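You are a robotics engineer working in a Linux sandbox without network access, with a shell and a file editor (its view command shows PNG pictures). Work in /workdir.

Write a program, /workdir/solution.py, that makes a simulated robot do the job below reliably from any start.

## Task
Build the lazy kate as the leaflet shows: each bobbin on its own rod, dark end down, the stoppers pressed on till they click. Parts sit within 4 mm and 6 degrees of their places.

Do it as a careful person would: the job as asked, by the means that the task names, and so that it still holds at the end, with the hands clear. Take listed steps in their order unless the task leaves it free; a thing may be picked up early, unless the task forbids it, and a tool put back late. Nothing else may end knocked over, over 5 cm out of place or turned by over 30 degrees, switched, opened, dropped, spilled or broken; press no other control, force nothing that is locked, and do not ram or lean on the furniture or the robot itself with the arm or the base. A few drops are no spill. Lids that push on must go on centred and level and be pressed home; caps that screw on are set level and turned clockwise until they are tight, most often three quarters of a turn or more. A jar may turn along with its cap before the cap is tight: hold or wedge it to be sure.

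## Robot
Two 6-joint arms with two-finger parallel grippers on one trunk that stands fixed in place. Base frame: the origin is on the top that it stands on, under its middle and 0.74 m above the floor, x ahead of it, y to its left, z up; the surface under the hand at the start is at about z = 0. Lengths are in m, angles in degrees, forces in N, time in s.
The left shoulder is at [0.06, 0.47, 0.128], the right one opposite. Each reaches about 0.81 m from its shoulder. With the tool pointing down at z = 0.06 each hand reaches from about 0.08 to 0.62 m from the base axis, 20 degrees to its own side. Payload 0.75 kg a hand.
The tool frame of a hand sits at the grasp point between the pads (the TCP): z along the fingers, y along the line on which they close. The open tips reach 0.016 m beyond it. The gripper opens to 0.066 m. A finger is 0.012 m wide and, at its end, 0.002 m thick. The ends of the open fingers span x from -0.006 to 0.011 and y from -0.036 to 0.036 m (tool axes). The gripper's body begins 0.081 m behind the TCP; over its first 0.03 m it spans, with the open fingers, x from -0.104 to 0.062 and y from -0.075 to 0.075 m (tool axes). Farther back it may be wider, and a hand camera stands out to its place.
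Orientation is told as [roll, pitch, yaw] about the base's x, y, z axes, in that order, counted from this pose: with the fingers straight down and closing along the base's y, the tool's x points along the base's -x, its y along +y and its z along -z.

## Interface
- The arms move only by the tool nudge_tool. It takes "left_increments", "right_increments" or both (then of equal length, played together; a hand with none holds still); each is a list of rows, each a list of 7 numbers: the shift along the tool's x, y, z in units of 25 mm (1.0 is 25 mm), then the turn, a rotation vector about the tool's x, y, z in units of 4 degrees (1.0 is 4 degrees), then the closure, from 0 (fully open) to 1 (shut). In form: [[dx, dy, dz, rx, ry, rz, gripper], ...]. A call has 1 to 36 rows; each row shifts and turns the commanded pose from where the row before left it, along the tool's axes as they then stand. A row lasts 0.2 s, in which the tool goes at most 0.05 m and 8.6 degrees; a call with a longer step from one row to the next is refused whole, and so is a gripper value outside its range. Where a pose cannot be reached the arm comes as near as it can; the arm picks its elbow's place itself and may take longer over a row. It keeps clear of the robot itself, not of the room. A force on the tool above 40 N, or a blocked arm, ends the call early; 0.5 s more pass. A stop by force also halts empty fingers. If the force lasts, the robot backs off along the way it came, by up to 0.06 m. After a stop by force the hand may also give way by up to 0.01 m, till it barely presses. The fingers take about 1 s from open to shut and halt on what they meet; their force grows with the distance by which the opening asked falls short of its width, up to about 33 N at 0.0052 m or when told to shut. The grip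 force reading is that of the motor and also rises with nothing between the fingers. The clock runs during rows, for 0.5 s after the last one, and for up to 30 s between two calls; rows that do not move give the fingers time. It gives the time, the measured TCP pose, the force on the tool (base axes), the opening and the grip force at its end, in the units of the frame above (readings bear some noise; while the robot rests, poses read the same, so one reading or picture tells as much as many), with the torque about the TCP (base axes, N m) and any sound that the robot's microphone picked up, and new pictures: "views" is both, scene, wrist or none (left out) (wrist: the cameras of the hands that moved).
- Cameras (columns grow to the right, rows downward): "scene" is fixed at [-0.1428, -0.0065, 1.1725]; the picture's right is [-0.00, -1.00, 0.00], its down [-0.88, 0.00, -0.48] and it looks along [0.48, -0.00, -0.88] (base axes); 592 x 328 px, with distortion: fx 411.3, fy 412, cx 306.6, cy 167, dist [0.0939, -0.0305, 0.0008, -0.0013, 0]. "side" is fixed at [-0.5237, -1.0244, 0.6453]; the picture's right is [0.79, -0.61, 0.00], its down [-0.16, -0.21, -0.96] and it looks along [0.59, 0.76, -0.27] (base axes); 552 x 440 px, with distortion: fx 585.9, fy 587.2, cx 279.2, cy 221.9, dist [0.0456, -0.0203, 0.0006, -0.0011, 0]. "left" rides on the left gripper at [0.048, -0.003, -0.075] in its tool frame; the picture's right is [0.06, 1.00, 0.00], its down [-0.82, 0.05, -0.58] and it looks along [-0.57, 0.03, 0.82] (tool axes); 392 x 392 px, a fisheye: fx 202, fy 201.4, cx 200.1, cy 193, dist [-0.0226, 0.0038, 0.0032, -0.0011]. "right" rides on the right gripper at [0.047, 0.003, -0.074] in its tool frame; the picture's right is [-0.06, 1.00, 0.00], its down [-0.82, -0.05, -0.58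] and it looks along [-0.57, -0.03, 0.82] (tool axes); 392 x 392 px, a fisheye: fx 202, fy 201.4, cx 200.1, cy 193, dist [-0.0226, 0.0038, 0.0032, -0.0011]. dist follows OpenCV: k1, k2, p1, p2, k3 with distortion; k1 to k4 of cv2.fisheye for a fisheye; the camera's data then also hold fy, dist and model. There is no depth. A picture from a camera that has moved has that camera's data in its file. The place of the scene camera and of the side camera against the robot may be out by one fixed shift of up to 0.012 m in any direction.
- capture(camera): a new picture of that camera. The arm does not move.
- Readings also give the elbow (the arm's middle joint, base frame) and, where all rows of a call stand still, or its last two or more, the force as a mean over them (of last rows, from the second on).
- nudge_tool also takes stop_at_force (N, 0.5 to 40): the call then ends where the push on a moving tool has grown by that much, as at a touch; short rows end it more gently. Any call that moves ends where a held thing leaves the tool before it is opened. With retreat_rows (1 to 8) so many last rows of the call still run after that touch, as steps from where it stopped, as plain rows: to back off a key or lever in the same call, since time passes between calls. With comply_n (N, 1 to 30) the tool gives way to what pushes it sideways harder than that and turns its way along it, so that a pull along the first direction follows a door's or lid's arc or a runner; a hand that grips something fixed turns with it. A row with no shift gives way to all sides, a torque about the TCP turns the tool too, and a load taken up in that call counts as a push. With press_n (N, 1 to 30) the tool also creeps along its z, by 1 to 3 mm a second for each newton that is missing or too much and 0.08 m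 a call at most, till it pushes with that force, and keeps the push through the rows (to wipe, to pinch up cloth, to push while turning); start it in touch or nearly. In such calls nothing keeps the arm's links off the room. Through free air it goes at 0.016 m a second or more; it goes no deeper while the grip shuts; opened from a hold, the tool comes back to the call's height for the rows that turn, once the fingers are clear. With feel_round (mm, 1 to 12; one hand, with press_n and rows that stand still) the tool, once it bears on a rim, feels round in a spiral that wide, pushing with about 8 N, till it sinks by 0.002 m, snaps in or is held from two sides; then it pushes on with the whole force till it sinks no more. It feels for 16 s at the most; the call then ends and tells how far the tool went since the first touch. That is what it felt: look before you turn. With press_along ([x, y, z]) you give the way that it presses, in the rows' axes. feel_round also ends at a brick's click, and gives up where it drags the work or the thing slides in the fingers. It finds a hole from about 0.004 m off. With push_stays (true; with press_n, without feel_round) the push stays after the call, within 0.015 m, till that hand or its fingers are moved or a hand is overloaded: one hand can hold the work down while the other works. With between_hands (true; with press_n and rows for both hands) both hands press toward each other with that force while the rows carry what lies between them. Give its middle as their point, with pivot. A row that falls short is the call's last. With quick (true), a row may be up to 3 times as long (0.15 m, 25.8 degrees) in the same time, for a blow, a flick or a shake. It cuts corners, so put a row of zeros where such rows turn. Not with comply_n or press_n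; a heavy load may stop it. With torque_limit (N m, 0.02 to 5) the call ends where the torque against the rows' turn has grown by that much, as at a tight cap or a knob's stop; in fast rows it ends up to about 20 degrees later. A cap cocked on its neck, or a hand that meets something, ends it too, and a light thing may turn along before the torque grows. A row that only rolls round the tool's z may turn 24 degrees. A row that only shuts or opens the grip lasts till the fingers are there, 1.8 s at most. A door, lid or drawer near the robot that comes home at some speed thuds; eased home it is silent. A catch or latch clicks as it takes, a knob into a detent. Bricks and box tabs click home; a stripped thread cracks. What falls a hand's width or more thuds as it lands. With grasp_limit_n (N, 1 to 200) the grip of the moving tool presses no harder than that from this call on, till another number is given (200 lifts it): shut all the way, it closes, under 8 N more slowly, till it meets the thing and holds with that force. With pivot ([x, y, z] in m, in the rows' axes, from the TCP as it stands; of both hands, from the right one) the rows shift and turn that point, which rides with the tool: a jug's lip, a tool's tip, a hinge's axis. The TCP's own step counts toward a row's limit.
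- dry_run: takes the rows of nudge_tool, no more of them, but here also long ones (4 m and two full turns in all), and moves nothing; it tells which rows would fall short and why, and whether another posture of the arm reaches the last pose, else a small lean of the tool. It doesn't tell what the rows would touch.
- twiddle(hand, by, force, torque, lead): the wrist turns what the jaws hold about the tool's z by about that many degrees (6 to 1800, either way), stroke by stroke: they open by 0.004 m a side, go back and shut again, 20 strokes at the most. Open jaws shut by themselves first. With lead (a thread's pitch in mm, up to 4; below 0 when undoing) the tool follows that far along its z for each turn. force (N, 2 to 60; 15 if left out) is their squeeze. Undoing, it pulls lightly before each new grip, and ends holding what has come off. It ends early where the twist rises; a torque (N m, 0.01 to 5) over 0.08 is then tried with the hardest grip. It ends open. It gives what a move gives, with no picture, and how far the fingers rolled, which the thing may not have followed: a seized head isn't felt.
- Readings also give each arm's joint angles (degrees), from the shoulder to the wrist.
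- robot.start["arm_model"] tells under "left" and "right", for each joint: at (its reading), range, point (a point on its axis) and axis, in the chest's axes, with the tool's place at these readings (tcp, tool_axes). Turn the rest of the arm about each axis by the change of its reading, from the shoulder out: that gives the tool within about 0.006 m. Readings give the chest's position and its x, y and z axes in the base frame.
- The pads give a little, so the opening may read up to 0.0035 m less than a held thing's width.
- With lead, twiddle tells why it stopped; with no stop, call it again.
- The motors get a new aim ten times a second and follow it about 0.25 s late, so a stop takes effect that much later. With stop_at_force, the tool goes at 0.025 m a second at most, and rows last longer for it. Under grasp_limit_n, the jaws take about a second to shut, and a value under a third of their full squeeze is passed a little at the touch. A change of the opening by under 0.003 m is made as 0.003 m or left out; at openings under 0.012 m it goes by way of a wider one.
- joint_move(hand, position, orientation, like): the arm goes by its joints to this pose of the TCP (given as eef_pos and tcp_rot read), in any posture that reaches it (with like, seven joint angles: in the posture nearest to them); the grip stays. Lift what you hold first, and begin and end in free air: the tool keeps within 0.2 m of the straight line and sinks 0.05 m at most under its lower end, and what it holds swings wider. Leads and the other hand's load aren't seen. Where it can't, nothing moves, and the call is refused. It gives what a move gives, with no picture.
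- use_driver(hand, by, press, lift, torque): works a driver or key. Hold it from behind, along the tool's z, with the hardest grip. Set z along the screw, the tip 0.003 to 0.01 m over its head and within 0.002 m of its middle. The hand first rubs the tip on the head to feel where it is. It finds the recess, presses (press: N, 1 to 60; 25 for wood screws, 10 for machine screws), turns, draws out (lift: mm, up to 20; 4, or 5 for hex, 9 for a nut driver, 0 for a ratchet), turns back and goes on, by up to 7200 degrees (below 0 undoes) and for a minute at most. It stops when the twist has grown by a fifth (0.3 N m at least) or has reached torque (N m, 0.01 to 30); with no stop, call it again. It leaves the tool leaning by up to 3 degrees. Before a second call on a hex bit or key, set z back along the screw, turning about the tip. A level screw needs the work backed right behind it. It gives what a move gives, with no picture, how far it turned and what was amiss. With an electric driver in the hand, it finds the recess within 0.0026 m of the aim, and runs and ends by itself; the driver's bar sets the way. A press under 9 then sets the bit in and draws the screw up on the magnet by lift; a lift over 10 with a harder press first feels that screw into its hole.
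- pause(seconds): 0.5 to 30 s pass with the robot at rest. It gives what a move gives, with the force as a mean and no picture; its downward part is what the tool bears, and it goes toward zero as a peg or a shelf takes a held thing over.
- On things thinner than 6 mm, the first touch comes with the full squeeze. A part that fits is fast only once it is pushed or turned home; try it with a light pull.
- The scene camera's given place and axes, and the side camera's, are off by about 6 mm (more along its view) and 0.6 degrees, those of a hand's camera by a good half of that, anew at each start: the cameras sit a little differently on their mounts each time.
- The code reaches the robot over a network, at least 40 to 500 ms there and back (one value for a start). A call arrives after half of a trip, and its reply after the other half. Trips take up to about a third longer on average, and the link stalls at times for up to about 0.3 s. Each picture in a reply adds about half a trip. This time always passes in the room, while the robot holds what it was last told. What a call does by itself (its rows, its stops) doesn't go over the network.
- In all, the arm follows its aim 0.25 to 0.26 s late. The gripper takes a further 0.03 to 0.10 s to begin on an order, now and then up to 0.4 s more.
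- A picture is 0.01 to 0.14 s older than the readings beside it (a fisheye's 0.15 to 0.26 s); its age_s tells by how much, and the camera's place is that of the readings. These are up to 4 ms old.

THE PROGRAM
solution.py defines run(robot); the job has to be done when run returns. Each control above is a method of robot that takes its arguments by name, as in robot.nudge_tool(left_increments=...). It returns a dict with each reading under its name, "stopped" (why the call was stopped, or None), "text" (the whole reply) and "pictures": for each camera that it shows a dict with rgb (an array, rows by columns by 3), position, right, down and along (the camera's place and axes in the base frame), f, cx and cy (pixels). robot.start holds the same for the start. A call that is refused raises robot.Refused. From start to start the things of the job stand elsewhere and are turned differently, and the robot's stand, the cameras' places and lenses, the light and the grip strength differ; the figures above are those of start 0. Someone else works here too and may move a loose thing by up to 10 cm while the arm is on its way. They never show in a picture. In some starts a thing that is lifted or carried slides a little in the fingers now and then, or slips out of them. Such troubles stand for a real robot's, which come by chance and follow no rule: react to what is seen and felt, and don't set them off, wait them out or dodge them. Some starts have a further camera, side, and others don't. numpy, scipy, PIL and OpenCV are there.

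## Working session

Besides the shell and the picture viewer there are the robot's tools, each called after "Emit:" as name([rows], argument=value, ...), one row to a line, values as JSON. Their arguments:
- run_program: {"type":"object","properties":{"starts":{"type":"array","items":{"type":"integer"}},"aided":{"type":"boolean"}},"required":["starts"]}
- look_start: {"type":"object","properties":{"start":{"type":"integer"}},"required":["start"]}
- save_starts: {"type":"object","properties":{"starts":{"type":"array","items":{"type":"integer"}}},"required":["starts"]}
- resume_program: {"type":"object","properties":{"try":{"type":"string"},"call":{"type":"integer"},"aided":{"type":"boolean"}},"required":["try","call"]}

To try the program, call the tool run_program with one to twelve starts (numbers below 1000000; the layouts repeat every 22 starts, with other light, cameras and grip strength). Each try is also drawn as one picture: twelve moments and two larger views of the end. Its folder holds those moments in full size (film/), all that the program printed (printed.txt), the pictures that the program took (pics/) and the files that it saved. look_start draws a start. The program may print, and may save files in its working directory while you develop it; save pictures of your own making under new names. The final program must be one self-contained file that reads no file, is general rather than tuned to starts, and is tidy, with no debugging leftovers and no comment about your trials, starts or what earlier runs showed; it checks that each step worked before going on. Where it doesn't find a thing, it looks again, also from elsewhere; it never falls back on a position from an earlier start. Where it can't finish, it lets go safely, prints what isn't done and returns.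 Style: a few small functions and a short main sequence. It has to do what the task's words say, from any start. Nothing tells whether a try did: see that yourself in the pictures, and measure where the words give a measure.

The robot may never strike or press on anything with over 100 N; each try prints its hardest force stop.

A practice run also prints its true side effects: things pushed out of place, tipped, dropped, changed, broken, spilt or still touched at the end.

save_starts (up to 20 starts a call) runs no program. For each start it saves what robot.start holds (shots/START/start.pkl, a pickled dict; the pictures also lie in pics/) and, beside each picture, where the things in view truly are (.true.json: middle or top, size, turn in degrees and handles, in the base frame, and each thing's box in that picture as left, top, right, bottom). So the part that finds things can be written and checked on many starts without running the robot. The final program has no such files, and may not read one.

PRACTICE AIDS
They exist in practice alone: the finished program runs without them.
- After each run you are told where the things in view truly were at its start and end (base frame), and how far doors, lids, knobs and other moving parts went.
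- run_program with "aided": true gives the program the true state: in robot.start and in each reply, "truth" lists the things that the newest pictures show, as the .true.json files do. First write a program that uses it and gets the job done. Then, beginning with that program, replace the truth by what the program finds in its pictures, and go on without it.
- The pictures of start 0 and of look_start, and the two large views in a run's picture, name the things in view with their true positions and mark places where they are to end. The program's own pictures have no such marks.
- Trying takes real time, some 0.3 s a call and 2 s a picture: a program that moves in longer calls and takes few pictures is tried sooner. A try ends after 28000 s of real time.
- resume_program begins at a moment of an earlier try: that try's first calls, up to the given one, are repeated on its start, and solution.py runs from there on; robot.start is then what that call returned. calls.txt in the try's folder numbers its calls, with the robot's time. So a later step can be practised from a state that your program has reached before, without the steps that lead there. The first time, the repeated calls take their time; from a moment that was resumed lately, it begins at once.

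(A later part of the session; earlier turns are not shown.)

```bash
cd /workdir; sed -n 1,520p kate.py
```

```text
"""Build the lazy kate in the leaflet's order: rods, felt pads, bobbins, stoppers.

Outline models of the parts are fitted to the pictures. That tells where the parts are and, by
the board, where the soft arms truly are. One hand works while the other watches from the side.
Shapes are given in mm, everything else is in m, rad and N unless it says otherwise.
"""
import contextlib
import functools
import itertools

import cv2
import numpy as np
from numpy.linalg import inv, norm
from scipy import ndimage
from scipy.spatial.transform import Rotation

MM, DEG = 1e-3, np.pi / 180
X, Y, UP = np.eye(3)
RANDOM = np.random.default_rng(0)


class Trouble(Exception):
    """A step did not work."""


# ---------------------------------------------------------------- geometry

def unit(v):
    return v / np.maximum(norm(v, axis=-1, keepdims=True), 1e-12)


def frame(position=(0, 0, 0), axes=np.eye(3)):
    pose = np.zeros(np.broadcast_shapes(np.shape(position)[:-1], np.shape(axes)[:-2]) + (4, 4))
    pose[..., :3, :3], pose[..., :3, 3], pose[..., 3, 3] = axes, position, 1
    return pose


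def spin(axis, angle):
    return twist(np.multiply.outer(angle, np.r_[0, 0, 0, axis]))


def twist(step):
    """The pose that a shift and a rotation vector lead to."""
    turn = Rotation.from_rotvec(step[..., 3:].reshape(-1, 3)).as_matrix()
    return frame(step[..., :3], turn.reshape(step.shape[:-1] + (3, 3)))


def untwist(pose):
    return np.r_[pose[:3, 3], Rotation.from_matrix(pose[:3, :3]).as_rotvec()]


def apply(pose, points):
    return points @ np.swapaxes(pose[..., :3, :3], -1, -2) + pose[..., None, :3, 3]


def raised(pose, height):
    return frame(np.multiply.outer(height, UP)) @ pose


def grid(*ranges):
    return np.stack(np.meshgrid(*[np.arange(*limits) for limits in ranges]), -1)


def heading(vector):
    return np.arctan2(vector[1], vector[0])


def lean(pose):
    return np.arccos(np.clip(pose[2, 2], -1, 1))


TURNS = spin(UP, np.arange(0, 360, 10) * DEG)
RING = TURNS[::3, :3, 0]


# ---------------------------------------------------------------- shapes

# Colours as logarithms of brightness, red over green and green over blue, and how far each may be off.
COLOURS = {"mat": (-.7, -.22, .1, .5, .08, .06), "pine": (-.3, .1, .23, .35, .06, .06),
           "walnut": (-.85, .28, .26, .35, .08, .08), "beech": (-.45, .17, .32, .4, .07, .08),
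           "dark": (-1.3, .23, .29, .35, .12, .11), "cherry": (-1, .4, .42, .55, .1, .13),
           "felt": (-.55, 0, .03, .45, .05, .05), "shaded felt": (-1.15, .04, .08, .4, .05, .07),
           "grey": (-.5, .06, .16, .45, .05, .06), "steel": (-.75, .04, .1, .5, .08, .1), "brass": (-1.15, .36, .9, .5, .15, .22),
           "orange": (-1.05, .56, .64, .45, .14, .2), "teal": (-1.2, -.62, .07, .45, .22, .08)}


class Shape:
    """Edges and colours to look for in pictures, and solids that block sight and motion."""

    def __init__(self):
        self.edges = np.zeros((0, 6))
        self.skin = np.zeros((0, 4))
        self.spots = np.zeros((0, 8))
        self.solids = []

    def line(self, start, end, count):
        start, way = np.array(start) * MM, np.subtract(end, start) * MM
        points = start + way * (np.arange(count)[:, None] + .5) / count
        self.edges = np.vstack([self.edges, np.c_[points, np.tile(way / count, (count, 1))]])
        return self

    def ring(self, radius, z, y=0):
        count = int(np.clip(2.2 * radius, 14, 50))
        angle = (np.arange(count) + .5) * 2 * np.pi / count
        out = np.c_[np.cos(angle), np.sin(angle), 0 * angle]
        points = (radius * out + (0, y, z)) * MM
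        self.edges = np.vstack([self.edges, np.c_[points, np.cross(UP, out) * 2 * np.pi * radius * MM / count]])
        return self

    def wall(self, profile, step):
        """A turned surface through these (radius, z) points; its outline depends on the view."""
        for start, end in zip(np.array(profile), np.array(profile[1:])):
            count = max(1, int(norm(end - start) / step))
            points = start + (end - start) * (np.arange(count)[:, None] + .5) / count
            self.skin = np.vstack([self.skin, np.c_[points, np.tile((end - start) / count, (count, 1))] * MM])
        return self

    def spot(self, colour, points, normals, weight):
        """Spots of a colour. With a weight below zero they lie just outside, where it must not show."""
        points, normals = np.broadcast_arrays(np.multiply(points, MM), normals)
        label = np.tile((list(COLOURS).index(colour), weight / len(points)), (len(points), 1))
        self.spots = np.vstack([self.spots, np.c_[points, normals, label]])
        return self

    def band(self, colour, radius, heights, weight, facing=0):
        """Rings of spots that face outward, up (1) or down (-1)."""
        angle = np.arange(8 * len(heights)) * np.pi / 4 + np.repeat(np.arange(len(heights)), 8)
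        out = np.c_[np.cos(angle), np.sin(angle), 0 * angle]
        return self.spot(colour, radius * out + np.repeat(heights, 8)[:, None] * UP, facing * UP if facing else out, weight)

    def chief(self):
        """The spots that have the colour which was given first."""
        return self.spots[(self.spots[:, 6] == self.spots[0, 6]) & (self.spots[:, 7] > 0)]

    def heart(self):
        return frame(UP * self.chief()[:, 2].mean())

    def block(self, x, y, z, step=0):
        low, high = np.array([x, y, z], float).T
        self.solids.append(((low + high) / 2 * MM, (high - low) / 2 * MM, False))
        for corner, axis in itertools.product(itertools.product(x, y, z), range(3)):
            if step and corner[axis] == low[axis]:
                length = high[axis] - low[axis]
                self.line(corner, corner + np.eye(3)[axis] * length, max(1, int(length / step)))
        return self

    def drum(self, radius, bottom, top, x=0, y=0):
        half = np.array([radius, radius, (top - bottom) / 2])
        self.solids.append((np.array([x, y, (top + bottom) / 2]) * MM, half * MM, True))
        return self

    def outline(self, eye):
        """Middles and lengthwise spans of the pieces of all edges, as seen from the eye."""
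        r, z, dr, dz = self.skin.T
        cosine = (dz * r - dr * (z - eye[2])) / (dz * norm(eye[:2]) + 1e-15)
        seen = np.abs(cosine) < .97
        angle = heading(eye) + np.arccos(cosine[seen]) * [[1], [-1]]
        r, z, dr, dz = self.skin[seen].T
        c, s = np.cos(angle), np.sin(angle)
        rim = np.stack(np.broadcast_arrays(r * c, r * s, z, dr * c, dr * s, dz), -1)
        return np.hsplit(np.vstack([self.edges, rim.reshape(-1, 6)]), 2)

    def hides(self, eye, points):
        hidden, way = np.zeros(len(points), bool), points - eye + 1e-12
        for middle, half, is_round in self.solids:
            start, half = eye - middle, half - .4 * MM
            near, far = np.sort([(-half - start) / way, (half - start) / way], 0)
            near, far = near.max(1), far.min(1)
            if is_round:
                a, b = (way[:, :2] ** 2).sum(1), way[:, :2] @ start[:2]
                root = np.sqrt(np.maximum(b * b - a * (start[:2] @ start[:2] - half[0] ** 2), 0))
                near, far = np.maximum(near, (-b - root) / a), np.minimum(far, (root - b) / a)
            hidden |= (near < np.minimum(far, 1)) & (far > 0)
        return hidden

    def top(self, points):
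        """How high the solids reach at these places."""
        height = np.zeros(points.shape[:-1])
        for (x, y, z), half, _ in self.solids:
            over = (np.abs(points[..., 0] - x) < half[0]) & (np.abs(points[..., 1] - y) < half[1])
            height[over] = np.maximum(height[over], z + half[2])
        return height

    def distance(self, points):
        nearest = np.full(points.shape[:-1], np.inf)
        for middle, half, is_round in self.solids:
            x, y, z = np.moveaxis(np.abs(points - middle), -1, 0)
            out = np.array([np.hypot(x, y) - half[0], z - half[2]] if is_round
                           else [x - half[0], y - half[1], z - half[2]])
            outside = np.sqrt((np.maximum(out, 0) ** 2).sum(0))
            nearest = np.minimum(nearest, outside + np.minimum(out.max(0), 0))
        return nearest


class Body:
    """A shape at a place, which is counted from the body or arm that carries it."""

    def __init__(self, shape, place, carrier=None):
        self.shape, self.place, self.carrier = shape, place, carrier

    def pose(self):
        return self.carrier.pose() @ self.place if self.carrier else self.place

    def put(self, pose, carrier=None):
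        self.place, self.carrier = inv(carrier.pose()) @ pose if carrier else pose, carrier

    def shift(self, step):
        self.place = self.place @ twist(step)


def finger_edges(width):
    shape = Shape()
    for side, (start, end, count) in itertools.product((-1, 1), [
            ((-.8, 0, 15.8), (8.9, 0, 15.8), 6), ((-.8, 0, 15.8), (-24.6, 6.5, -50), 24),
            ((8.9, 2.4, 15.8), (18, 22.3, -30), 20), ((7.9, 4.5, -28), (11, 6.2, -44), 8),
            ((11.2, 7.5, -55.6), (19.2, 7.5, -55.6), 6)]):
        shape.line(*[(x, side * (width / 2 + y), z) for x, y, z in (start, end)], count)
    return shape


def board_shape():
    shape = Shape().block((-115, 115), (-335, 335), (0, 9), 8).block((23, 57), (167, 313), (9, 31), 6)
    for end in np.array([[-1], [1]]):
        shape.block((-30, 30), sorted(end * (130.5, 138.5)), (9, 20.7), 10)
        for side in ((-53.5, -45.5), (45.5, 53.5)):
            shape.block(side, sorted(end * (80, 120)), (9, 20.7), 10)
    for y in STANDS:
        shape.drum(9, 9, 17, -50, y).spot("felt", [(-62, y, 25), (-38, y, 25)], UP, .1)
    along = np.linspace(-1, 1, 20)
    shape.spot("walnut", list(itertools.product((-33, 0, 33), 120 * along, [39])), UP, 1)
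    shape.spot("pine", list(itertools.product((-105, -80, 100), 325 * along, [9])), UP, 1)
    return shape.spot("mat", [*itertools.product([-128], 325 * along, [0]), *itertools.product(105 * along, (-348, 348), [0])], UP, 1)


def bobbin_shape(yarn):
    return (Shape().ring(27.8, .5).ring(28, 13).ring(27.6, 94.5).ring(28, 100).ring(4.5, 100)
            .wall([(21, 15), (22.7, 25), (23.4, 54), (22.8, 80), (21.3, 93)], 3)
            .drum(28, 0, 13).drum(21, 13, 95).drum(22.8, 25, 80).drum(28, 94.5, 100)
            .band(yarn, 23, (22, 38, 54, 70), 2.4).band(yarn, 33, (30, 50, 70), -1.5).band("dark", 28, (4, 9), 1)
            .band("dark", 19, [0], .4, -1).band("beech", 20, [100], .4, 1).band("beech", 28, [97], .3))


# Places along the board: the base's holes with the yarn that the leaflet shows there, and the rods' and pads' holders.
YARNS, SOCKETS, STANDS = {0: "grey", -85: "teal", 85: "orange"}, (185, 240, 295), (170, 238, 306)
BOARD = board_shape()
BASE = Shape().block((-45, 45), (-130, 130), (9, 39), 5).ring(5.9, 39, 85).ring(5.9, 39).ring(5.9, 39, -85)
ROD = (Shape().ring(5.2, .4).ring(5.9, 19).ring(2.6, 149.6).wall([(5.7, 2), (5.7, 19)], 2)
       .wall([(3.9, 22), (3.9, 148)], 4).drum(5.7, .4, 19).drum(4, 19, 149)
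       .band("brass", 4, (5, 14), 1).band("steel", 2, range(28, 150, 23), 2.4).band("steel", 10, (40, 85, 130), -2))
PAD = (Shape().ring(20, 0).ring(20, 8).ring(4.6, 8).wall([(20, 0), (20, 8)], 3).drum(20, 0, 8)
       .band("felt", 10, [8], .4, 1).band("felt", 16, (8, 8), .7, 1).band("shaded felt", 19, (4, 4), 1)
       .band("felt", 14, (0, 0), 1.1, -1).band("felt", 27, (4, 4), -2))
STOPPER = (Shape().ring(10.3, .7).ring(3.7, .7).ring(9, 25.6).drum(10.3, .7, 21.5).drum(9, .7, 25.6).drum(12.4, 2.6, 21.5)
           .wall([(10.3, .7), (12.5, 2.6), (12.8, 13), (12.2, 21.5), (9, 25.6)], 1.7)
           .band("cherry", 11, (5, 13, 21), 2).band("cherry", 19, (8, 18), -2)
           .band("cherry", 7, [26], .6, 1).band("cherry", 7, [0], .6, -1))


# ---------------------------------------------------------------- fitting shapes to pictures

def sample(image, pixels, mode=cv2.INTER_LINEAR):
    flat = np.asarray(pixels, np.float32).reshape(-1, 2)
    table = np.resize(flat, (len(flat) // 1000 + 1, 1000, 2))
    values = cv2.remap(image, table, None, mode).reshape((-1,) + image.shape[2:])
    return values[:len(flat)].reshape(pixels.shape[:-1] + image.shape[2:])


class Camera(Body):
    """One picture with its lens and its place."""

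    def __init__(self, picture, gains=1):
        axes = Rotation.from_matrix(np.transpose([picture[k] for k in ("right", "down", "along")]))
        super().__init__(None, frame(picture["position"], axes.as_matrix()))
        self.focal = np.array([picture["f"], picture.get("fy", picture["f"])])
        self.middle = np.array([picture["cx"], picture["cy"]])
        self.dist = np.array(picture.get("dist", np.zeros(5)), float)
        self.fisheye = picture.get("model") == "fisheye"
        self.rgb = np.float32(np.minimum(np.asarray(picture["rgb"]) / 255 * gains, 1))
        self.lab = cv2.GaussianBlur(cv2.cvtColor(self.rgb, cv2.COLOR_RGB2Lab), (0, 0), .6)
        rows, columns = np.indices(self.rgb.shape[:2])
        self.depth = np.pad(np.full_like(rows[4:, 4:], 9, np.float32), 2)
        if self.fisheye:
            self.depth[np.hypot(columns - self.middle[0], rows - self.middle[1]) > 208] = 0

    def mask_black(self):
        """Leave out the robot, known by its colour."""
        black = (self.lab[..., 0] < 27) & (norm(self.lab[..., 1:], axis=2) < 6)
        brush = np.ones((7, 7))
        self.depth[cv2.dilate(cv2.morphologyEx(black.astype(np.uint8), cv2.MORPH_OPEN, brush), brush) > 0] = 0
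        return self

    def mask(self, outline, depth=0):
        """Leave out what lies behind an outline that is given in the camera's own frame."""
        corners = [np.rint(self.pixels(outline)).astype(np.int32)]
        inside = cv2.polylines(cv2.fillPoly(np.zeros_like(self.depth), corners, 1), corners, True, 1, 3) > 0
        self.depth[inside] = np.minimum(self.depth[inside], depth)

    def mask_balls(self, centres, radii):
        for centre, radius in zip(apply(inv(self.pose()), centres), radii):
            if centre[2] > radius > 0:
                across = unit(np.cross(centre, X))
                self.mask(centre + radius * RING[:, :2] @ [across, np.cross(unit(centre), across)], norm(centre))

    def colours(self):
        red, green, blue = np.log(cv2.GaussianBlur(self.rgb, (0, 0), .5) + .04).transpose(2, 0, 1)
        return np.dstack([(red + green + blue) / 3, red - green, green - blue])

    def likeness(self):
        """How like each of the known colours each pixel is."""
        return np.dstack([np.exp(-.35 * (((self.colours - known[:3]) / known[3:]) ** 2).sum(2))
                          for known in np.float32(list(COLOURS.values()))])

    def pixels(self, points):
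        """Where points that are given in the camera's own frame show."""
        k = self.dist
        if self.fisheye:
            radius = norm(points[..., :2], axis=-1, keepdims=True) + 1e-12
            angle = np.arctan2(radius, points[..., 2:])
            bent = angle * np.polyval([*k[3::-1], 1], np.minimum(angle ** 2, 1.7))
            return points[..., :2] / radius * bent * self.focal + self.middle
        flat = points[..., :2] / np.maximum(points[..., 2:], 1e-3)
        square = np.minimum((flat ** 2).sum(-1, keepdims=True), 2)
        bent = flat * (np.polyval([k[4], k[1], k[0], 1], square) + 2 * flat @ k[[3, 2], None])
        return (bent + square * k[[3, 2]]) * self.focal + self.middle

    def sees(self, points, scene):
        """The pixels of points of the room, and which of them are in plain sight."""
        pose = self.pose()
        local = apply(inv(pose), points)
        pixels = self.pixels(local)
        seen = sample(self.depth, pixels, cv2.INTER_NEAREST) > norm(local, axis=-1)
        for body in scene:
            into = inv(body.pose())
            seen[seen] = ~body.shape.hides((into @ pose)[:3, 3], apply(into, points[seen]))
        return pixels, seen

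    def edges_near(self, pixels, normals, reach):
        """Offsets and strengths of the sharpest edges across each of these pixels."""
        offsets = np.arange(-reach - 2, reach + 2.1, .5)
        across = pixels[:, None] + normals[:, None] * offsets[:, None]
        along = normals[:, None, ::-1] * (-1.5, 1.5)
        a, b, c = (sample(self.lab, across + k * along) * np.float32([1, 1.3, 1.3]) for k in (-1, 0, 1))
        slope = norm(ndimage.gaussian_filter1d(a + b + c, 1.2, axis=1, order=1), axis=2) * 2 / 3
        left, middle, right = slope[:, :-2], slope[:, 1:-1], slope[:, 2:]
        at = offsets[1:-1] + .25 * (left - right) / np.minimum(left - 2 * middle + right, -1e-6)
        sharp = np.maximum(slope - norm(c - a, axis=2) / 3, 0) * (sample(self.depth, across, cv2.INTER_NEAREST) > 0)
        sharp = sharp[:, 1:-1] * ((middle > left) & (middle >= right))
        best = np.argsort(-sharp, 1)[:, :max(3, int(reach * .6))]
        sharp = np.take_along_axis(sharp, best, 1) ** 2
        return np.float32([np.take_along_axis(at, best, 1), sharp / (sharp + 2.5 ** 2)])


def white_balance(picture):
    """Gains for red, green and blue that give the mat, which covers much of the table, its known colour."""
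    camera = Camera(picture).mask_black()
    pixels, seen = camera.sees(grid((0, .48, .01), (-.7, .7, .01), (0, 1)).reshape(-1, 3), [])
    colours = sample(camera.colours, pixels[seen])
    greenish = colours[colours[:, 1] < np.percentile(colours[:, 1], 3) + .15]
    _, red, blue = np.median(greenish, 0) - COLOURS["mat"][:3]
    return np.exp([-red, 0, blue])


class Freedom:
    """How a body or an arm may differ from what is believed, and how far a fit has moved it."""

    def __init__(self, thing, spread):
        spread = np.asarray(spread, float)
        self.thing, self.spread = thing, spread if spread.ndim == 2 else np.diag(spread)[:, spread > 0]
        self.taken = np.zeros(self.spread.shape[1])
        self.doubt = np.eye(len(self.taken))

    def take(self, step):
        self.taken += step
        self.thing.shift(self.spread @ step)


def loose(body, across, along, tilt, turn=0):
    """Freedom in mm and degrees across and along the body's own z."""
    return Freedom(body, [across * MM, across * MM, along * MM, tilt * DEG, tilt * DEG, turn * DEG])


def motions(bodies, freedoms):
    """How each body moves in the room for a unit of each freedom."""
    back, columns = inv([body.pose() for body in bodies]), []
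    for freedom in freedoms:
        for step in np.eye(len(freedom.taken)) * 1e-3:
            freedom.take(step)
            moved = np.array([body.pose() for body in bodies]) @ back * 1e3
            freedom.take(-step)
            columns.append(moved[:, [0, 1, 2, 2, 0, 1], [3, 3, 3, 1, 2, 0]])
    return dict(zip(bodies, np.stack(columns, -1)))


def evidence(camera, bodies, scene, moves, reach):
    """For each model edge in sight: the picture's edges near it, and how the freedoms move it."""
    pose, parts = camera.pose(), []
    for body in bodies:
        at = body.pose()
        points, tangents = body.shape.outline((inv(at) @ pose)[:3, 3])
        parts.append((apply(at, points), tangents @ at[:3, :3].T, np.tile(moves[body], (len(points), 1, 1))))
    points, tangents, move = (np.concatenate(column) for column in zip(*parts))
    pixels, seen = camera.sees(points, scene)
    points, pixels, move = points[seen], pixels[seen], move[seen] - moves[camera]
    slopes = (camera.pixels(apply(inv(pose), points[:, None] + 1e-5 * np.eye(3))) - pixels[:, None]) * 1e5
    spans = np.einsum("nk,nkp->np", tangents[seen], slopes)
    normals = unit(spans)[:, ::-1] * (1, -1)
    pull = np.einsum("nkp,np->nk", slopes, normals)
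    effect = np.einsum("nk,nkf->nf", np.c_[pull, np.cross(points, pull)], move)
    apart = np.diff(np.cumsum(np.minimum(norm(spans, axis=1) / 2, 1)).astype(int), prepend=0) > 0
    return (*camera.edges_near(pixels[apart], normals[apart], reach), effect[apart])


def fit(cameras, bodies, scene, freedoms, reaches=(12, 3, 2), guesses=40):
    """Use the freedoms to lay the bodies' edges on the pictures' edges, within so many pixels.

    Returns how many edge points are in sight and what share of them lies on an edge.
    """
    cuts = np.cumsum([0] + [len(freedom.taken) for freedom in freedoms])
    for reach in reaches:
        moves = motions([*cameras, *bodies], freedoms)
        found = [evidence(camera, bodies, scene, moves, reach) for camera in cameras]
        at, strength, effect = (np.vstack(column) for column in zip(*found))
        if not len(at):
            return 0, 0
        taken = np.concatenate([freedom.taken for freedom in freedoms])
        steps = RANDOM.normal(size=(guesses + 1, len(taken))) * np.linspace(0, 2.5, guesses + 1)[:, None]
        coarsest = np.maximum(np.resize([.05, .3, .15] if guesses else .25, guesses + 1) * reach, .8)
        for blur in np.geomspace(coarsest, max(reach / 25, .6), 10 if guesses else 5)[..., None]:
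            miss = at - (steps @ effect.T)[..., None].astype(np.float32)
            vote = strength * np.exp(miss * miss * np.float32(-.5 / blur[..., None] ** 2))
            total = vote.sum(2) + .15
            trust = .3 / total / blur ** 2
            stiffness = (effect.T * (vote.sum(2) * trust)[:, None]) @ effect + np.eye(len(taken))
            push = ((vote * miss).sum(2) * trust) @ effect - taken - steps
            steps = steps + np.linalg.solve(stiffness, push[..., None])[..., 0]
        best = (.3 * np.log(total).sum(1) - .5 * ((taken + steps) ** 2).sum(1)).argmax()
        doubt, guesses = inv(stiffness[best]), 0
        for freedom, a, b in zip(freedoms, cuts, cuts[1:]):
            freedom.take(steps[best, a:b])
            freedom.doubt = doubt[a:b, a:b]
    return len(at), (strength * (np.abs(miss[best]) < 1)).max(1).mean()


def resemblance(cameras, spots, poses, scene=()):
    """How well the pictures' colours speak for a shape's spots at each pose, and how much of them is in sight."""
    if len(poses) > 1000:
        return np.hstack([resemblance(cameras, spots, half, scene) for half in np.array_split(poses, 2)])
    points = apply(poses, spots[:, :3])
    normals, (colour, weight) = spots[:, 3:6] @ poses[:, :3, :3].transpose(0, 2, 1), spots[:, 6:].T
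    score = sight = 0
    for camera in cameras:
        way = camera.pose()[:3, 3] - points
        facing = (unit(way) * normals).sum(2)
        pixels, seen = camera.sees(points, scene)
        column, row = np.rint(pixels * seen[..., None]).astype(int).transpose(2, 0, 1)
        like = camera.likeness[row, column, colour.astype(int)]
        share = seen * weight * np.minimum(camera.focal[0] / norm(way, axis=2) / 1000, 1)
        inside, outside = share * (weight > 0) * np.maximum(facing, 0), share * (weight < 0) * (np.abs(facing) < .4)
        score, sight = score + (inside * (like - .3) + outside * like).sum(1), sight + inside.sum(1)
    return score, sight


# ---------------------------------------------------------------- arms

UPPER, FORE, HAND, OPEN = .3059, .3, .2, .066
FLANGE = np.array([[0., 0, 1], [0, 1, 0], [-1, 0, 0]])
DOWN = np.diag([-1., 1, -1])
LIMITS = np.array([[-170, -175, 22, -165, 12, -168], [170, -14, 150, 165, 120, 168]]) * DEG
FRICTION = np.array([.15, .6, .33, .15, .15, .15]) * DEG
SAG = np.array([0, -.85, -.43, 0, -.1, 0]) * DEG
STIFFNESS = np.array([110, 250, 280, 80, 85, 30])
OFFSET = np.array([2, 1.5, 1.5, 4, 2.5, 2.5]) * DEG
PLAY = np.array([.4, .3, .4, .7, .7, .7]) * DEG
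STAND = np.array([12, 12]) * MM
FINGERTIP = np.array([8.9, 0, 15.8]) * MM
FINGER = np.array([(-28, 7, -80), (-26, 6.7, -54), (-.8, 0, 15.8), (8.9, 0, 15.8), (8.9, 2.4, 15.8), (19, 23, -32),
                   (19, 50, -35), (18, 90, -70), (0, 50, -80)]) * MM
RAIL = np.array([(20, -75, -110), (20, -75, -71), (20, 75, -71), (20, 75, -110)]) * MM
# Balls that fill a finger and the hand: x, y, z, radius and the room that each needs.
FINGER_BALLS = np.array([(.7, 1, 13, 0, 1), (7.4, 1, 13, 0, 1), (3, 5, 2, 5, 3), (-5, 8, -12, 6, 4), (8, 9, -12, 7, 4),
                         (-9, 12, -30, 9, 6), (9, 13, -30, 10, 6), (-13, 14, -52, 13, 8), (8, 14, -52, 13, 8)]) * MM
HAND_BALLS = np.array([*[(0, y, -90, 28, 10) for y in (-50, -25, 0, 25, 50)], (48, 0, -87, 18, 8),
                       *[(x, y, -77, 13, 10) for x in (-15, 15) for y in (-63, 63)],
                       (-55, 0, -111, 28, 10), (-84, 0, -111, 28, 10), (-84, 0, -135, 28, 10),
                       (0, 0, -130, 42, 12), (0, 0, -165, 42, 12)]) * MM


def eased(count):
    share = np.arange(1, count + 1) / count
    return share * share * (3 - 2 * share)


class Arm:
    """An arm whose joints lag behind their aims, and whose true place differs from its readings.

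    The error is learnt from pictures: a lasting offset and some play for each joint, and a shift of the shoulder.
    """

    def __init__(self, robot, hand):
        self.robot, self.hand, self.closure, self.load, self.clicks = robot, hand, 0., None, 0
        self.shoulder = np.add(robot.start["chest position"], robot.start["arm_model"][hand]["point"][1])
        self.side = np.sign(self.shoulder[1])
        self.error, self.spread = np.zeros(14), np.diag(np.r_[OFFSET, PLAY, STAND] ** 2)
        self.motors, self.known = None, (None, None)
        self.note(robot.start)
        self.gains = white_balance(robot.start["pictures"][hand])
        self.mount = self.find_mount(Camera(robot.start["pictures"][hand]))
        self.aim = self.command(self.motors + SAG)

    def find_mount(self, camera):
        """Where the camera sits on the hand, by the fingers in its picture."""
        camera.place = inv(self.forward(self.motors)) @ camera.place
        fingers = Body(finger_edges(self.width / MM), frame())
        fit([camera], [fingers], [], [loose(camera, 3, 5, .3, .3)], (26, 6, 2, 2))
        return camera.place

    def stand(self):
        return frame([*self.error[12:], 0])
```

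```bash
cd /workdir; sed -n 520,1020p kate.py
```

```text
        return frame([*self.error[12:], 0])

    def links(self, joints):
        """The poses of the six links, each at its own joint, and of the tool."""
        c, s = np.cos(joints), np.sin(joints)
        pose, poses = self.stand() @ frame(self.shoulder), []
        for i, (a, b, length) in enumerate([(0, 1, 0), (2, 0, 0), (2, 0, UPPER), (1, 2, FORE), (2, 0, 0), (1, 2, 0)]):
            step = frame(np.broadcast_to(X * length, joints.shape[:-1] + (3,)))
            step[..., a, a] = step[..., b, b] = c[..., i]
            step[..., b, a], step[..., a, b] = s[..., i], -s[..., i]
            pose = pose @ step
            poses.append(pose)
        return poses + [pose @ frame(X * HAND, FLANGE)]

    def forward(self, joints):
        return self.links(joints)[-1]

    def command(self, motors):
        return inv(self.stand()) @ self.forward(motors)

    def inverse(self, pose):
        wrist = pose[..., :3, 3] - HAND * pose[..., :3, 2] - self.shoulder - self.stand()[:3, 3]
        far, waist = norm(wrist, axis=-1), np.arctan2(wrist[..., 1], wrist[..., 0])
        elbow = np.arccos(np.clip((far ** 2 - UPPER ** 2 - FORE ** 2) / (2 * UPPER * FORE), -1, 1))
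        pitch = -np.arcsin(wrist[..., 2] / far) - np.arctan2(FORE * np.sin(elbow), UPPER + FORE * np.cos(elbow))
        rest = (spin(Y, -pitch - elbow) @ spin(UP, -waist) @ pose)[..., :3, :3] @ FLANGE.T
        return np.stack([waist, pitch, elbow, np.arctan2(rest[..., 1, 0], -rest[..., 2, 0]),
                         np.arccos(np.clip(rest[..., 0, 0], -1, 1)), np.arctan2(rest[..., 0, 1], rest[..., 0, 2])], -1)

    def joints(self):
        return self.motors + self.error[:6] + self.error[6:12]

    def pose(self):
        key = self.error.tobytes() + self.motors.tobytes()
        if self.known[0] != key:
            self.known = key, self.forward(self.joints())
        return self.known[1]

    def shift(self, step):
        self.error = self.error + step

    def balls(self, joints, width, carried=False):
        """Centres, radii and needed room of balls that fill the arm, its hand and what it carries."""
        finger = FINGER_BALLS + (0, width / 2, 0, 0, 0)
        balls = [finger, finger * (1, -1, 1, 1, 1), HAND_BALLS]
        if carried and self.load:
            points = apply(self.load.place, self.load.shape.outline(X)[0][::4])
            balls.append(np.c_[points, np.tile((0, 4 * MM), (len(points), 1))])
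        balls, links = np.vstack(balls), self.links(joints)
        forearm = np.linspace(0, FORE, 7)[:, None] * X
        centres = np.concatenate([apply(links[-1], balls[:, :3]), apply(links[2], forearm)], -2)
        return centres, np.r_[balls[:, 3], [45 * MM] * 7], np.r_[balls[:, 4], [15 * MM] * 7]

    def body(self, joints):
        shape = Shape()
        for (x, y, z), radius, _ in zip(*(column / MM for column in self.balls(joints, self.width))):
            shape.drum(radius, z - radius, z + radius, x, y)
        return Body(shape, frame())

    def note(self, reply):
        """Take in the readings. What was learnt about the play fades as the joints turn."""
        axes = Rotation.from_euler("xyz", reply[self.hand + "_tcp_rot"], degrees=True).as_matrix()
        motors = self.inverse(self.stand() @ frame(reply[self.hand + "_eef_pos"], axes @ DOWN))
        if self.motors is not None:
            kept = np.exp(-np.abs(motors - self.motors) / (3 * DEG))
            fade = np.r_[np.ones(6), kept, 1, 1]
            self.error = self.error * fade
            self.spread = self.spread * np.outer(fade, fade) + np.diag(
                np.r_[(1 - kept) * (.08 * DEG) ** 2, (1 - kept ** 2) * PLAY ** 2 + (.03 * DEG) ** 2, (STAND / 60) ** 2])
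        self.reply, self.motors, self.width = reply, motors, reply[self.hand + "_grip_width"]
        self.force = np.array(reply[self.hand + "_wrist_force"])
        self.clicks += any(sound in str(reply.get("heard")) for sound in ("snap", "click"))

    def take_aim(self):
        """Make the commanded pose known anew: command the pose that holds the arm where it is."""
        aim = self.command(self.motors + SAG)
        angles = Rotation.from_matrix(aim[:3, :3] @ DOWN).as_euler("xyz", degrees=True)
        with contextlib.suppress(self.robot.Refused):
            self.note(self.robot.joint_move(hand=self.hand, position=aim[:3, 3].tolist(), orientation=angles.tolist(),
                                            like=self.reply[self.hand + "_joint angles"]))
            self.aim = aim
        self.lag, self.trend = SAG, np.zeros(6)

    def line(self, start, goal, pace=25 * MM):
        """Joint angles, one set for each row, along a straight line between two poses."""
        way = np.r_[goal[:3, 3] - start[:3, 3], untwist(inv(start) @ goal)[3:]]
        count = int(1.5 * max(norm(way[:3]) / pace, norm(way[3:]) / (4 * DEG))) + 2
        share = eased(count)[:, None]
        return self.inverse(frame(share * way[:3]) @ start @ twist(share * way * [0, 0, 0, 1, 1, 1]))

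    def swing(self, start, goal):
        """The same, straight between two sets of joint angles."""
        poses = self.forward(np.linspace(start, goal, 9))
        steps = np.array([untwist(step) for step in inv(poses[:-1]) @ poses[1:]])
        count = int(12 * max(norm(steps[:, :3], axis=1).max() / (30 * MM), norm(steps[:, 3:], axis=1).max() / (5.5 * DEG))) + 2
        return start + eased(count)[:, None] * (goal - start)

    def yielding(self, force, point):
        """How far the joints give when the tool pushes with this force at this point."""
        links = np.array(self.links(self.joints())[:6])
        axes = links[np.arange(6), :3, [2, 1, 1, 0, 1, 0]]
        return np.cross(axes, point - links[:, :3, 3]) @ force / STIFFNESS

    def follow(self, path, give=0, **options):
        """Go through these joint angles. In touch with something, give is aimed beyond them."""
        here, rows = self.joints(), []
        for last, joints, beyond in zip([here, *path], path, give + 0 * path):
            self.trend = np.clip(self.trend + (joints - last) / (.1 * DEG), -1, 1)
            self.meant = joints - self.error[:6] - self.error[6:12] * np.exp(-np.abs(joints - here) / (3 * DEG))
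            aim = self.command(self.meant + self.lag + self.trend * FRICTION + beyond)
            step = untwist(inv(self.aim) @ aim)
            parts = int(max(norm(step[:3]) / (48 * MM), norm(step[3:]) / (8.3 * DEG))) + 1
            rows += [[*(step[:3] / (25 * MM * parts)).tolist(), *(step[3:] / (4 * DEG * parts)).tolist(), self.closure]] * parts
            self.aim = self.aim @ np.linalg.matrix_power(twist(step / parts), parts)
        self.send(rows, **options)

    def touches(self):
        return norm(self.force) > 12

    def learn_lag(self, gain=.9):
        """After a move through free air: aim so much farther as the joints fell short."""
        if not self.touches():
            self.lag = SAG + np.clip(self.lag - SAG + gain * (self.meant - self.motors), -2 * DEG, 2 * DEG)

    def send(self, rows, **options):
        for first in range(0, len(rows), 36):
            self.note(self.robot.nudge_tool(**{self.hand + "_increments": rows[first:first + 36]}, **options))
            if self.reply["stopped"]:
                reason, self.aim = self.reply["stopped"], self.command(self.motors)
                self.take_aim()
                raise Trouble(f"the {self.hand} arm was stopped: {reason}")

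    def move(self, goal, pace=15 * MM, give=0):
        self.follow(self.line(self.pose(), goal, pace), give)

    def run_in(self, goal, back):
        """Come at the goal from a way back, with each joint turning the same way as ever, which is repeatable."""
        away = frame(back) @ goal
        way = self.inverse(away) - self.inverse(goal)
        turning = self.inverse(away) + np.where(way < -.05 * DEG, -1, 1) * np.maximum(np.abs(way) / 2, DEG)
        start = frame(back / 2) @ self.pose()
        self.follow(np.vstack([self.line(self.pose(), start), self.swing(self.inverse(start), turning),
                               np.linspace(turning, self.inverse(away), 5), self.line(away, goal, 4 * MM)]))

    def grip(self, width, **options):
        self.closure = float(np.clip(1 - width / OPEN, 0, 1))
        self.send([[0] * 6 + [self.closure]], **options)

    def camera(self):
        self.send([[0] * 6 + [self.closure]], views="wrist")
        return self.view(self.reply["pictures"][self.hand])

    def view(self, picture):
        camera = Camera(picture, self.gains)
        camera.place, camera.carrier = self.mount, self
        finger = FINGER + Y * self.width / 2
        for corners in (finger, finger * (1, -1, 1), RAIL):
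            camera.mask(apply(inv(self.mount), np.linspace(corners, np.roll(corners, -1, 0), 20, axis=1).reshape(-1, 3)))
        return camera


# ---------------------------------------------------------------- parts

def tool(position, azimuth, tilt):
    """The tool's pose when it points down, tilted toward the azimuth."""
    return frame(position) @ spin(UP, azimuth * DEG) @ spin(Y, -tilt * DEG) @ frame(axes=DOWN)


def backed(pose, distance):
    return pose @ frame(np.multiply.outer(distance, -UP))


class Kind:
    """What parts of one kind share: their size, how they are gripped and how far they go in.

    Holds are (height on the part, depth in the fingers); drops are the heights from which
    it may be let slide home. The first hold, tilt and drop are the ones to prefer.
    Proof is how well the pictures must agree with it, for a search to count it as found.
    """

    def __init__(self, height, width, opening, squeeze, holds, tilts, depth, drops, proof):
        self.squeeze, self.drops, self.proof, self.tall = squeeze, np.array(drops) * MM, proof, height > 50
        self.height, self.width, self.opening, self.depth = np.array([height, width, opening, depth]) * MM
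        self.grips, self.costs = [], []
        for (rank, (z, depth)), tilt in itertools.product(enumerate(holds), tilts):
            z = z if abs(tilt) <= 90 else height - z
            self.grips.append(tool(z * MM * UP, 0, tilt) @ frame(np.array([-3.3, 0, -depth]) * MM))
            self.costs.append(.4 * rank + min(abs(tilt - tilts[0]) / 60, 1))
        self.grips, self.costs = np.array(self.grips), np.array(self.costs)


RODS = Kind(150, 8, 30, 200, [(55, 4), (75, 12)], [45, 55, 90, -45, -55], 22, [2], .3)
PADS = Kind(8, 40, 58, 6, [(4.5, 9), (5.5, 13)], [50, 55, 45, 35, 20], 128, [12, 30, 55, 90], .8)
BOBBINS = Kind(100, 46.5, 66, 200, [(55, 3), (38, 8)], [45, 55, 35, 90, -45, -55, 110, 125, 135, -110, -125, -135],
               120, [2, 25], .6)
STOPPERS = Kind(26, 25, 46, 200, [(14, 8), (15, 11)], [40, 30, 50, 20, 90, -40, -50, 130, 140, -130, -140], 12, [1], .6)


class Part(Body):
    """A part of the kit. Its place is None while it is not known."""

    def __init__(self, name, kind, shape, place=None, carrier=None):
        super().__init__(shape, place, carrier)
        self.name, self.kind, self.holders = name, kind, [place] if carrier else []
        self.seat, self.clicked, self.failures, self.votes = None, False, 0, np.zeros(18)

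    def forget(self):
        if self.seat:
            self.seat.part = None
        self.place = self.carrier = self.seat = None
        self.votes *= 0

    def flip(self):
        self.place = self.place @ frame(UP * self.kind.height) @ spin(Y, np.pi)

    def middle(self):
        return (self.pose() @ frame(UP * self.kind.height / 2))[:3, 3]

    def freedom(self, scale=1):
        """How it may have moved: between the fingers, in its hole, or where it stands."""
        if isinstance(self.carrier, Arm):
            x, y, z = self.place[:3, :3]
            tilt = 1 if self.kind.tall else min(.35 + .3 * self.failures, 1) / scale
            shifts, turns = [2 * x, .4 * y / scale, 2 * z], [2 * tilt * y, tilt * unit(np.cross(y, UP))]
            pivot = inv(self.place)[:3, 3]
        elif self.kind is RODS and self.carrier:
            shifts, turns, pivot = np.diag([.5, .5, .5]), [1.5 * X, 1.5 * Y], 10 * MM * UP
        else:
            axes, tilt = self.pose()[:3, :3], 1.2 if self.kind.tall else .4
            shifts, turns, pivot = axes * [[2], [2], [.4]], axes * [[tilt], [tilt], [2]], UP * self.kind.height / 2
        shifts, turns = np.array(shifts) * MM, np.array(turns) * DEG
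        return Freedom(self, scale * np.block([[shifts, 0 * shifts], [np.cross(pivot, turns), turns]]).T)


class Seat:
    """Where one of these parts goes: into a hole of the base, or over the top of the rod in that hole."""

    def __init__(self, parts, base, y, hole=None):
        self.parts, self.kind, self.base, self.y, self.hole, self.part = parts, parts[0].kind, base, y, hole, None
        self.name = f"the {('middle', 'left', 'right')[np.sign(y)]} {parts[0].name}"

    def host(self):
        return self.hole.part if self.hole else self.base

    def plumb(self, height):
        """The pose of a part whose lower end is so high above the mouth, with the rod quite upright."""
        mouth = 39 * MM + (RODS.height - RODS.depth if self.hole else 0)
        return self.base.pose() @ raised(frame((0, self.y * MM, mouth)), height)

    def pose(self, height):
        """The same with the rod as it stands."""
        rod = self.hole and self.hole.part
        return rod.pose() @ raised(frame(UP * RODS.height), height) if rod else self.plumb(height)

    def home(self):
        return self.pose(-self.kind.depth)

    def offset(self, part):
        """Where the part's lower end is, counted from the mouth."""
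        return (inv(self.pose(0)) @ part.pose())[:3, 3]

    def take(self, part):
        self.part, part.seat = part, self

    def done(self):
        return self.part is not None and (self.part.clicked or self.kind is not STOPPERS)


# ---------------------------------------------------------------- the workplace

FURNITURE = (Shape().block((133, 265), (-257, 257), (304, 625)).block((180, 230), (-900, 900), (0, 305))
             .block((160, 180), (208, 230), (0, 305)).block((160, 180), (-230, -208), (0, 305))
             .block((-130, 120), (-795, -465), (0, 55)).block((-130, 120), (495, 830), (0, 65))
             .block((-900, 900), (-1200, 1200), (-100, 0)))
MAST = Shape().drum(55, 0, 55).drum(25, 0, 600)
COLUMNS = Shape().drum(28, 39, 147).drum(4, 39, 167, 0, -85).drum(4, 39, 167).drum(4, 39, 167, 0, 85)


class Workplace:
    """What is known about the room, and how the arms move in it without touching anything."""

    def __init__(self, robot):
        self.robot, self.least, self.ready = robot, 1., False
        self.gains = white_balance(robot.start["pictures"]["scene"])
        self.arms = [Arm(robot, "left"), Arm(robot, "right")]
        self.board = Body(BOARD, frame())
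        self.base = Body(BASE, frame(), self.board)
        self.columns = Body(COLUMNS, frame(), self.base)
        self.furniture, self.mast = Body(FURNITURE, frame(), self.board), Body(MAST, frame())
        self.fixtures = [self.board, self.base, self.furniture, self.mast]
        rods = [Part("rod", RODS, ROD, frame(np.array([40, y, 13]) * MM), self.board) for y in SOCKETS]
        pads = [Part("felt pad", PADS, PAD, frame(np.array([-50, y, 17]) * MM), self.board) for y in STANDS]
        bobbins = [Part(colour + " bobbin", BOBBINS, bobbin_shape(colour)) for colour in YARNS.values()]
        stoppers = [Part("stopper", STOPPERS, STOPPER) for _ in YARNS]
        self.kit = rods + pads + bobbins + stoppers
        holes = {y: Seat(rods, self.base, y) for y in sorted(YARNS)}
        self.steps = [list(holes.values()),
                      [Seat(pads, self.base, y, hole) for y, hole in holes.items()],
                      [Seat([bobbin], self.base, y, holes[y]) for y, bobbin in zip(YARNS, bobbins)],
                      [Seat(stoppers, self.base, y, hole) for y, hole in holes.items()]]

    def open_seats(self):
        """What is left to do in the first step of the leaflet that is not finished."""
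        return next(filter(None, ([seat for seat in step if not seat.done()] for step in self.steps)), [])

    def parts(self):
        return [part for part in self.kit if part.place is not None]

    def lost(self):
        return [part for part in self.kit if part.place is None]

    def scene(self, *without):
        return [body for body in self.fixtures + self.parts() if body not in without]

    def clicks(self):
        return sum(arm.clicks for arm in self.arms)

    def other(self, arm):
        return self.arms[arm is self.arms[0]]

    def room(self, arm, joints, width, bodies, spare=0, carried=False):
        """The least clearance of the arm, from these bodies and from its joints' stops; 1 is just enough."""
        room = np.minimum(joints - LIMITS[0], LIMITS[1] - joints).min(-1) / (4 * DEG)
        reached = room > 0
        centres, radii, needs = arm.balls(joints[reached], width, carried)
        gaps = np.min([body.shape.distance(apply(inv(body.pose()), centres)) for body in bodies], 0)
        gaps -= radii + (spare + 0 * room)[reached][:, None]
        room[reached] = np.minimum(room[reached], (gaps / needs).min(-1))
        return room

    def travel(self, arm, goal):
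        """Go to a pose by the shortest of many routes that keeps clear of everything."""
        start, end = arm.joints(), arm.inverse(goal)
        bodies = self.scene(arm.load) + [self.other(arm).body(self.other(arm).joints())]
        width = max(arm.width, OPEN * (1 - arm.closure))
        ends = np.array([arm.pose(), goal])
        needed = min(1, self.room(arm, np.array([start, end]), width, bodies, 0, True).min() - .1)
        shifts = RANDOM.uniform((-.12, -.1, 0), (.04, .1, .24), (300, 2, 3)) * np.linspace(0, 1, 300)[:, None, None] ** .5
        vias = arm.inverse(frame(shifts) @ ends)
        routes = [[start, end]] + [[start, *via, end] for via in vias]
        routes.sort(key=lambda route: norm(np.diff(route, axis=0) * (3, 3, 2, 1, 1, 1), axis=1).sum())
        for spare, route in itertools.product((25 * MM, 8 * MM), routes):
            path = np.vstack([np.linspace(a, b, 4 + int(norm(b - a) / (1.5 * DEG))) for a, b in zip(route, route[1:])])
            away = norm(arm.forward(path)[:, None, :3, 3] - ends[:, :3, 3], axis=2).min(1)
            if self.room(arm, path, width, bodies, np.clip(away / 4 - 3 * MM, 0, spare), True).min() >= needed:
                arm.take_aim()
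                return arm.follow(np.vstack([arm.swing(a, b) for a, b in zip(route, route[1:])]))
        raise Trouble(f"the {arm.hand} arm finds no free way")

    def park(self, arm):
        goal = tool((.25, .38 * arm.side, .27), -55 * arm.side, 20)
        if norm(arm.pose()[:3, 3] - goal[:3, 3]) > .04:
            arm.closure = arm.closure if arm.load else 0.
            self.travel(arm, goal)

    def watch(self, arm, worker, tools, points):
        """Bring the free hand to where it sees these points across the view of the working hand."""
        target, sight = points.mean(0), (tools[0] @ worker.mount)[:3, 3]
        poses = np.array([tool(target, azimuth, tilt) @ frame(-distance * arm.mount[:3, 2]) for azimuth, tilt, distance
                          in itertools.product(range(-150, 151, 10), (20, 30), (.1, .13, .17, .21, .26))])
        hands = [worker.body(joints) for joints in worker.inverse(tools)]
        poses = poses[self.room(arm, arm.inverse(poses), OPEN, self.scene(worker.load) + hands, 12 * MM) >= 1]
        eyes = (poses @ arm.mount)[:, :3, 3]
        across = np.abs(np.cross(unit((eyes - target) * (1, 1, 0)), unit((sight - target) * (1, 1, 0)))[:, 2])
        merit = across / norm(eyes - target, axis=1)
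        blocking = [body for body in self.scene(worker.load) if body.shape.distance(apply(inv(body.pose()), points)).min() > 2 * MM]
        for i in np.argsort(-merit)[:40]:
            hidden = [body.shape.hides(apply(inv(body.pose()), eyes[i:i + 1])[0], apply(inv(body.pose()), points))
                      for body in blocking + hands[:1]]
            merit[i] *= 1.05 - np.any(hidden, 0).mean()
        if len(poses):
            arm.closure = 0.
            self.travel(arm, poses[merit.argmax()])

    def orient(self, arm, camera, marks):
        """Find the hand's place by its picture, distrusting what was learnt if that fits clearly better."""
        camera.mask_balls(*self.other(arm).balls(self.other(arm).joints(), self.other(arm).width)[:2])
        error, results = arm.error, []
        for distrust in (0, 1):
            arm.error = error
            freedom = Freedom(arm, np.linalg.cholesky(arm.spread + distrust * np.diag(np.r_[0 * OFFSET, 2 * PLAY, STAND / 6] ** 2)))
            count, match = fit([camera], marks, self.scene(), [freedom], (20 + 12 * distrust, 6, 3), 45)
            results.append((match - distrust * (.06 + 12 / (count + 1)), freedom, arm.error))
        _, freedom, arm.error = max(results, key=lambda result: result[0])
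        return freedom

    def trace(self, part, cameras, scale):
        """Follow a part from where it was believed to be."""
        freedom = part.freedom(scale)
        fit(cameras, [part], self.scene(), [freedom], (int(6 + 7 * scale), 3))
        own = [camera for camera in cameras if camera.carrier is part.carrier]
        if own and agreement(self, part, own) < .5:
            find_in_hand(self, part, cameras)
            return part.freedom()
        return freedom

    def look(self, arms, *parts, scale=1):
        """Take pictures with these hands; learn where the hands are and where these parts are."""
        cameras, scene = [arm.camera() for arm in arms], self.scene()
        marks = [body for body in scene if not isinstance(body.carrier, Arm)]
        of_arms = [self.orient(arm, camera, marks) for arm, camera in zip(arms, cameras)]
        of_parts = [self.trace(part, cameras, scale) for part in parts if part is not self.base]
        fit(cameras, [body for body in scene if body in marks or body in parts], scene,
            [*of_arms, *of_parts, loose(self.base, .2, 0, 0, .1)], (3, 2), 0)
        for arm, camera, freedom in zip(arms, cameras, of_arms):
            arm.spread = freedom.spread @ freedom.doubt @ freedom.spread.T
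            camera.put(camera.pose())
        self.mast.place = np.mean([arm.stand() for arm in self.arms], 0)
        return cameras


# ---------------------------------------------------------------- finding things

# Places, azimuths and tilts from which the left hand searches; the right one takes their mirror images.
LOOKOUTS = [((.2, .17, .24), -75, 20), ((.3, .26, .24), -5, 10), ((.17, .08, .2), -30, 15), ((.16, .3, .24), -100, 5),
            ((.33, .4, .22), 0, 0)]


def find_board(place, picture):
    """Lay the board, and with it all that is fixed around it, where the scene picture shows it."""
    camera = Camera(picture, place.gains).mask_black()
    x, y, turn = grid((.15, .5, .012), (-.25, .3, .012), (-.3, .31, .05)).reshape(-1, 3).T
    poses, mount, results = frame(np.c_[x, y, 0 * x]) @ spin(UP, turn), camera.place, []
    scores = resemblance([camera], BOARD.spots, poses)[0]
    for _ in range(8):
        best = scores.argmax()
        place.board.place, camera.place = poses[best], mount
        scores[np.hypot(x - x[best], y - y[best]) < .025] = -np.inf
        freedoms = [loose(place.board, 12, 0, 0, 2.5), loose(camera, 2, 8, .2, .2)]
        results.append((fit([camera], place.scene(), place.scene(), freedoms, (10, 4, 2), 60)[1], place.board.place))
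    match, place.board.place = max(results, key=lambda result: result[0])
    return match > .58


def overview(place):
    camera = Camera(place.robot.capture(camera="scene")["pictures"]["scene"], place.gains).mask_black()
    fit([camera], place.scene(), place.scene(), [loose(camera, 8, 10, .7, .7)], (10, 3, 2))
    return camera


def floor_under(place, points):
    return np.max([body.shape.top(apply(inv(body.pose()), points)) for body in (place.board, place.base)], 0)


def at_rest(place, shape, poses):
    """These poses, lowered or raised till the shape rests on what lies below."""
    points = apply(poses, shape.outline(X)[0][::3])
    return frame((floor_under(place, points) - points[..., 2]).max(1)[:, None] * UP) @ poses


def lying(count):
    return spin(UP, np.linspace(0, 2 * np.pi, count, False)) @ spin(Y, np.pi / 2)


def postures(shape, count):
    """Standing, upside down and lying in so many directions, with the heart of the shape at the origin."""
    return np.array([np.eye(4), spin(Y, np.pi), *lying(count)]) @ inv(shape.heart())


STOPPER_POSTURES = postures(STOPPER, 16)


def peaks(spots, votes, count, width):
    """The spots with the most votes, but not too many in one place."""
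    for _ in range(count):
        best = votes.argmax()
        yield spots[best]
        votes[norm(spots - spots[best], axis=1) < max(width, 20 * MM)] *= .85
        votes[best] = -1


def likely_poses(place, part, cameras):
    """The part standing, upside down and lying, wherever it seems to stand or its chief colour stands out."""
    colour, width = int(part.shape.spots[0, 6]), part.kind.width
    step, others = np.clip(width / 4, 3 * MM, 10 * MM), [other for other in place.parts() if other is not part]
    floor = apply(place.board.pose(), grid((-.34, .2, step), (-.56, .56, step), (0, 1))[:, :, 0])
    floor[..., 2] = floor_under(place, floor)
    spots, votes = floor + UP * min(width, part.kind.height) * .55, 0
    for camera in cameras:
        pixels, seen = camera.sees(spots, [place.base] + others)
        like = sample(camera.likeness[..., colour].copy(), pixels) * seen
        votes = votes + ndimage.gaussian_filter(like, .8) - .8 * ndimage.uniform_filter(like, int(3 * width / step))
    spots = spots.reshape(-1, 3)
    chosen = list(peaks(spots, votes.ravel(), 90, width))
    if part.kind is BOBBINS:
        chosen += peaks(spots, resemblance(cameras, part.shape.spots, frame(floor.reshape(-1, 3)))[0] + .3, 20, width)
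    poses = frame(np.array(chosen)[:, None]) @ postures(part.shape, int(12 + 330 * part.kind.height))
    if part.kind is RODS:
        poses = poses @ spin(Y, RANDOM.normal(size=poses.shape[:2]) * 12 * DEG)
    return at_rest(place, part.shape, poses.reshape(-1, 4, 4))


def gap(bodies, points):
    return np.min([body.shape.distance(apply(inv(body.pose()), points)) for body in bodies], 0)


def shows(place, part, cameras):
    """How like its chief colour the pictures are where the part should be, and how much of that is in sight."""
    (score,), (sight,) = resemblance(cameras, part.shape.chief(), part.pose()[None], place.scene(part))
    return score / (sight + .05) + .3, sight
```

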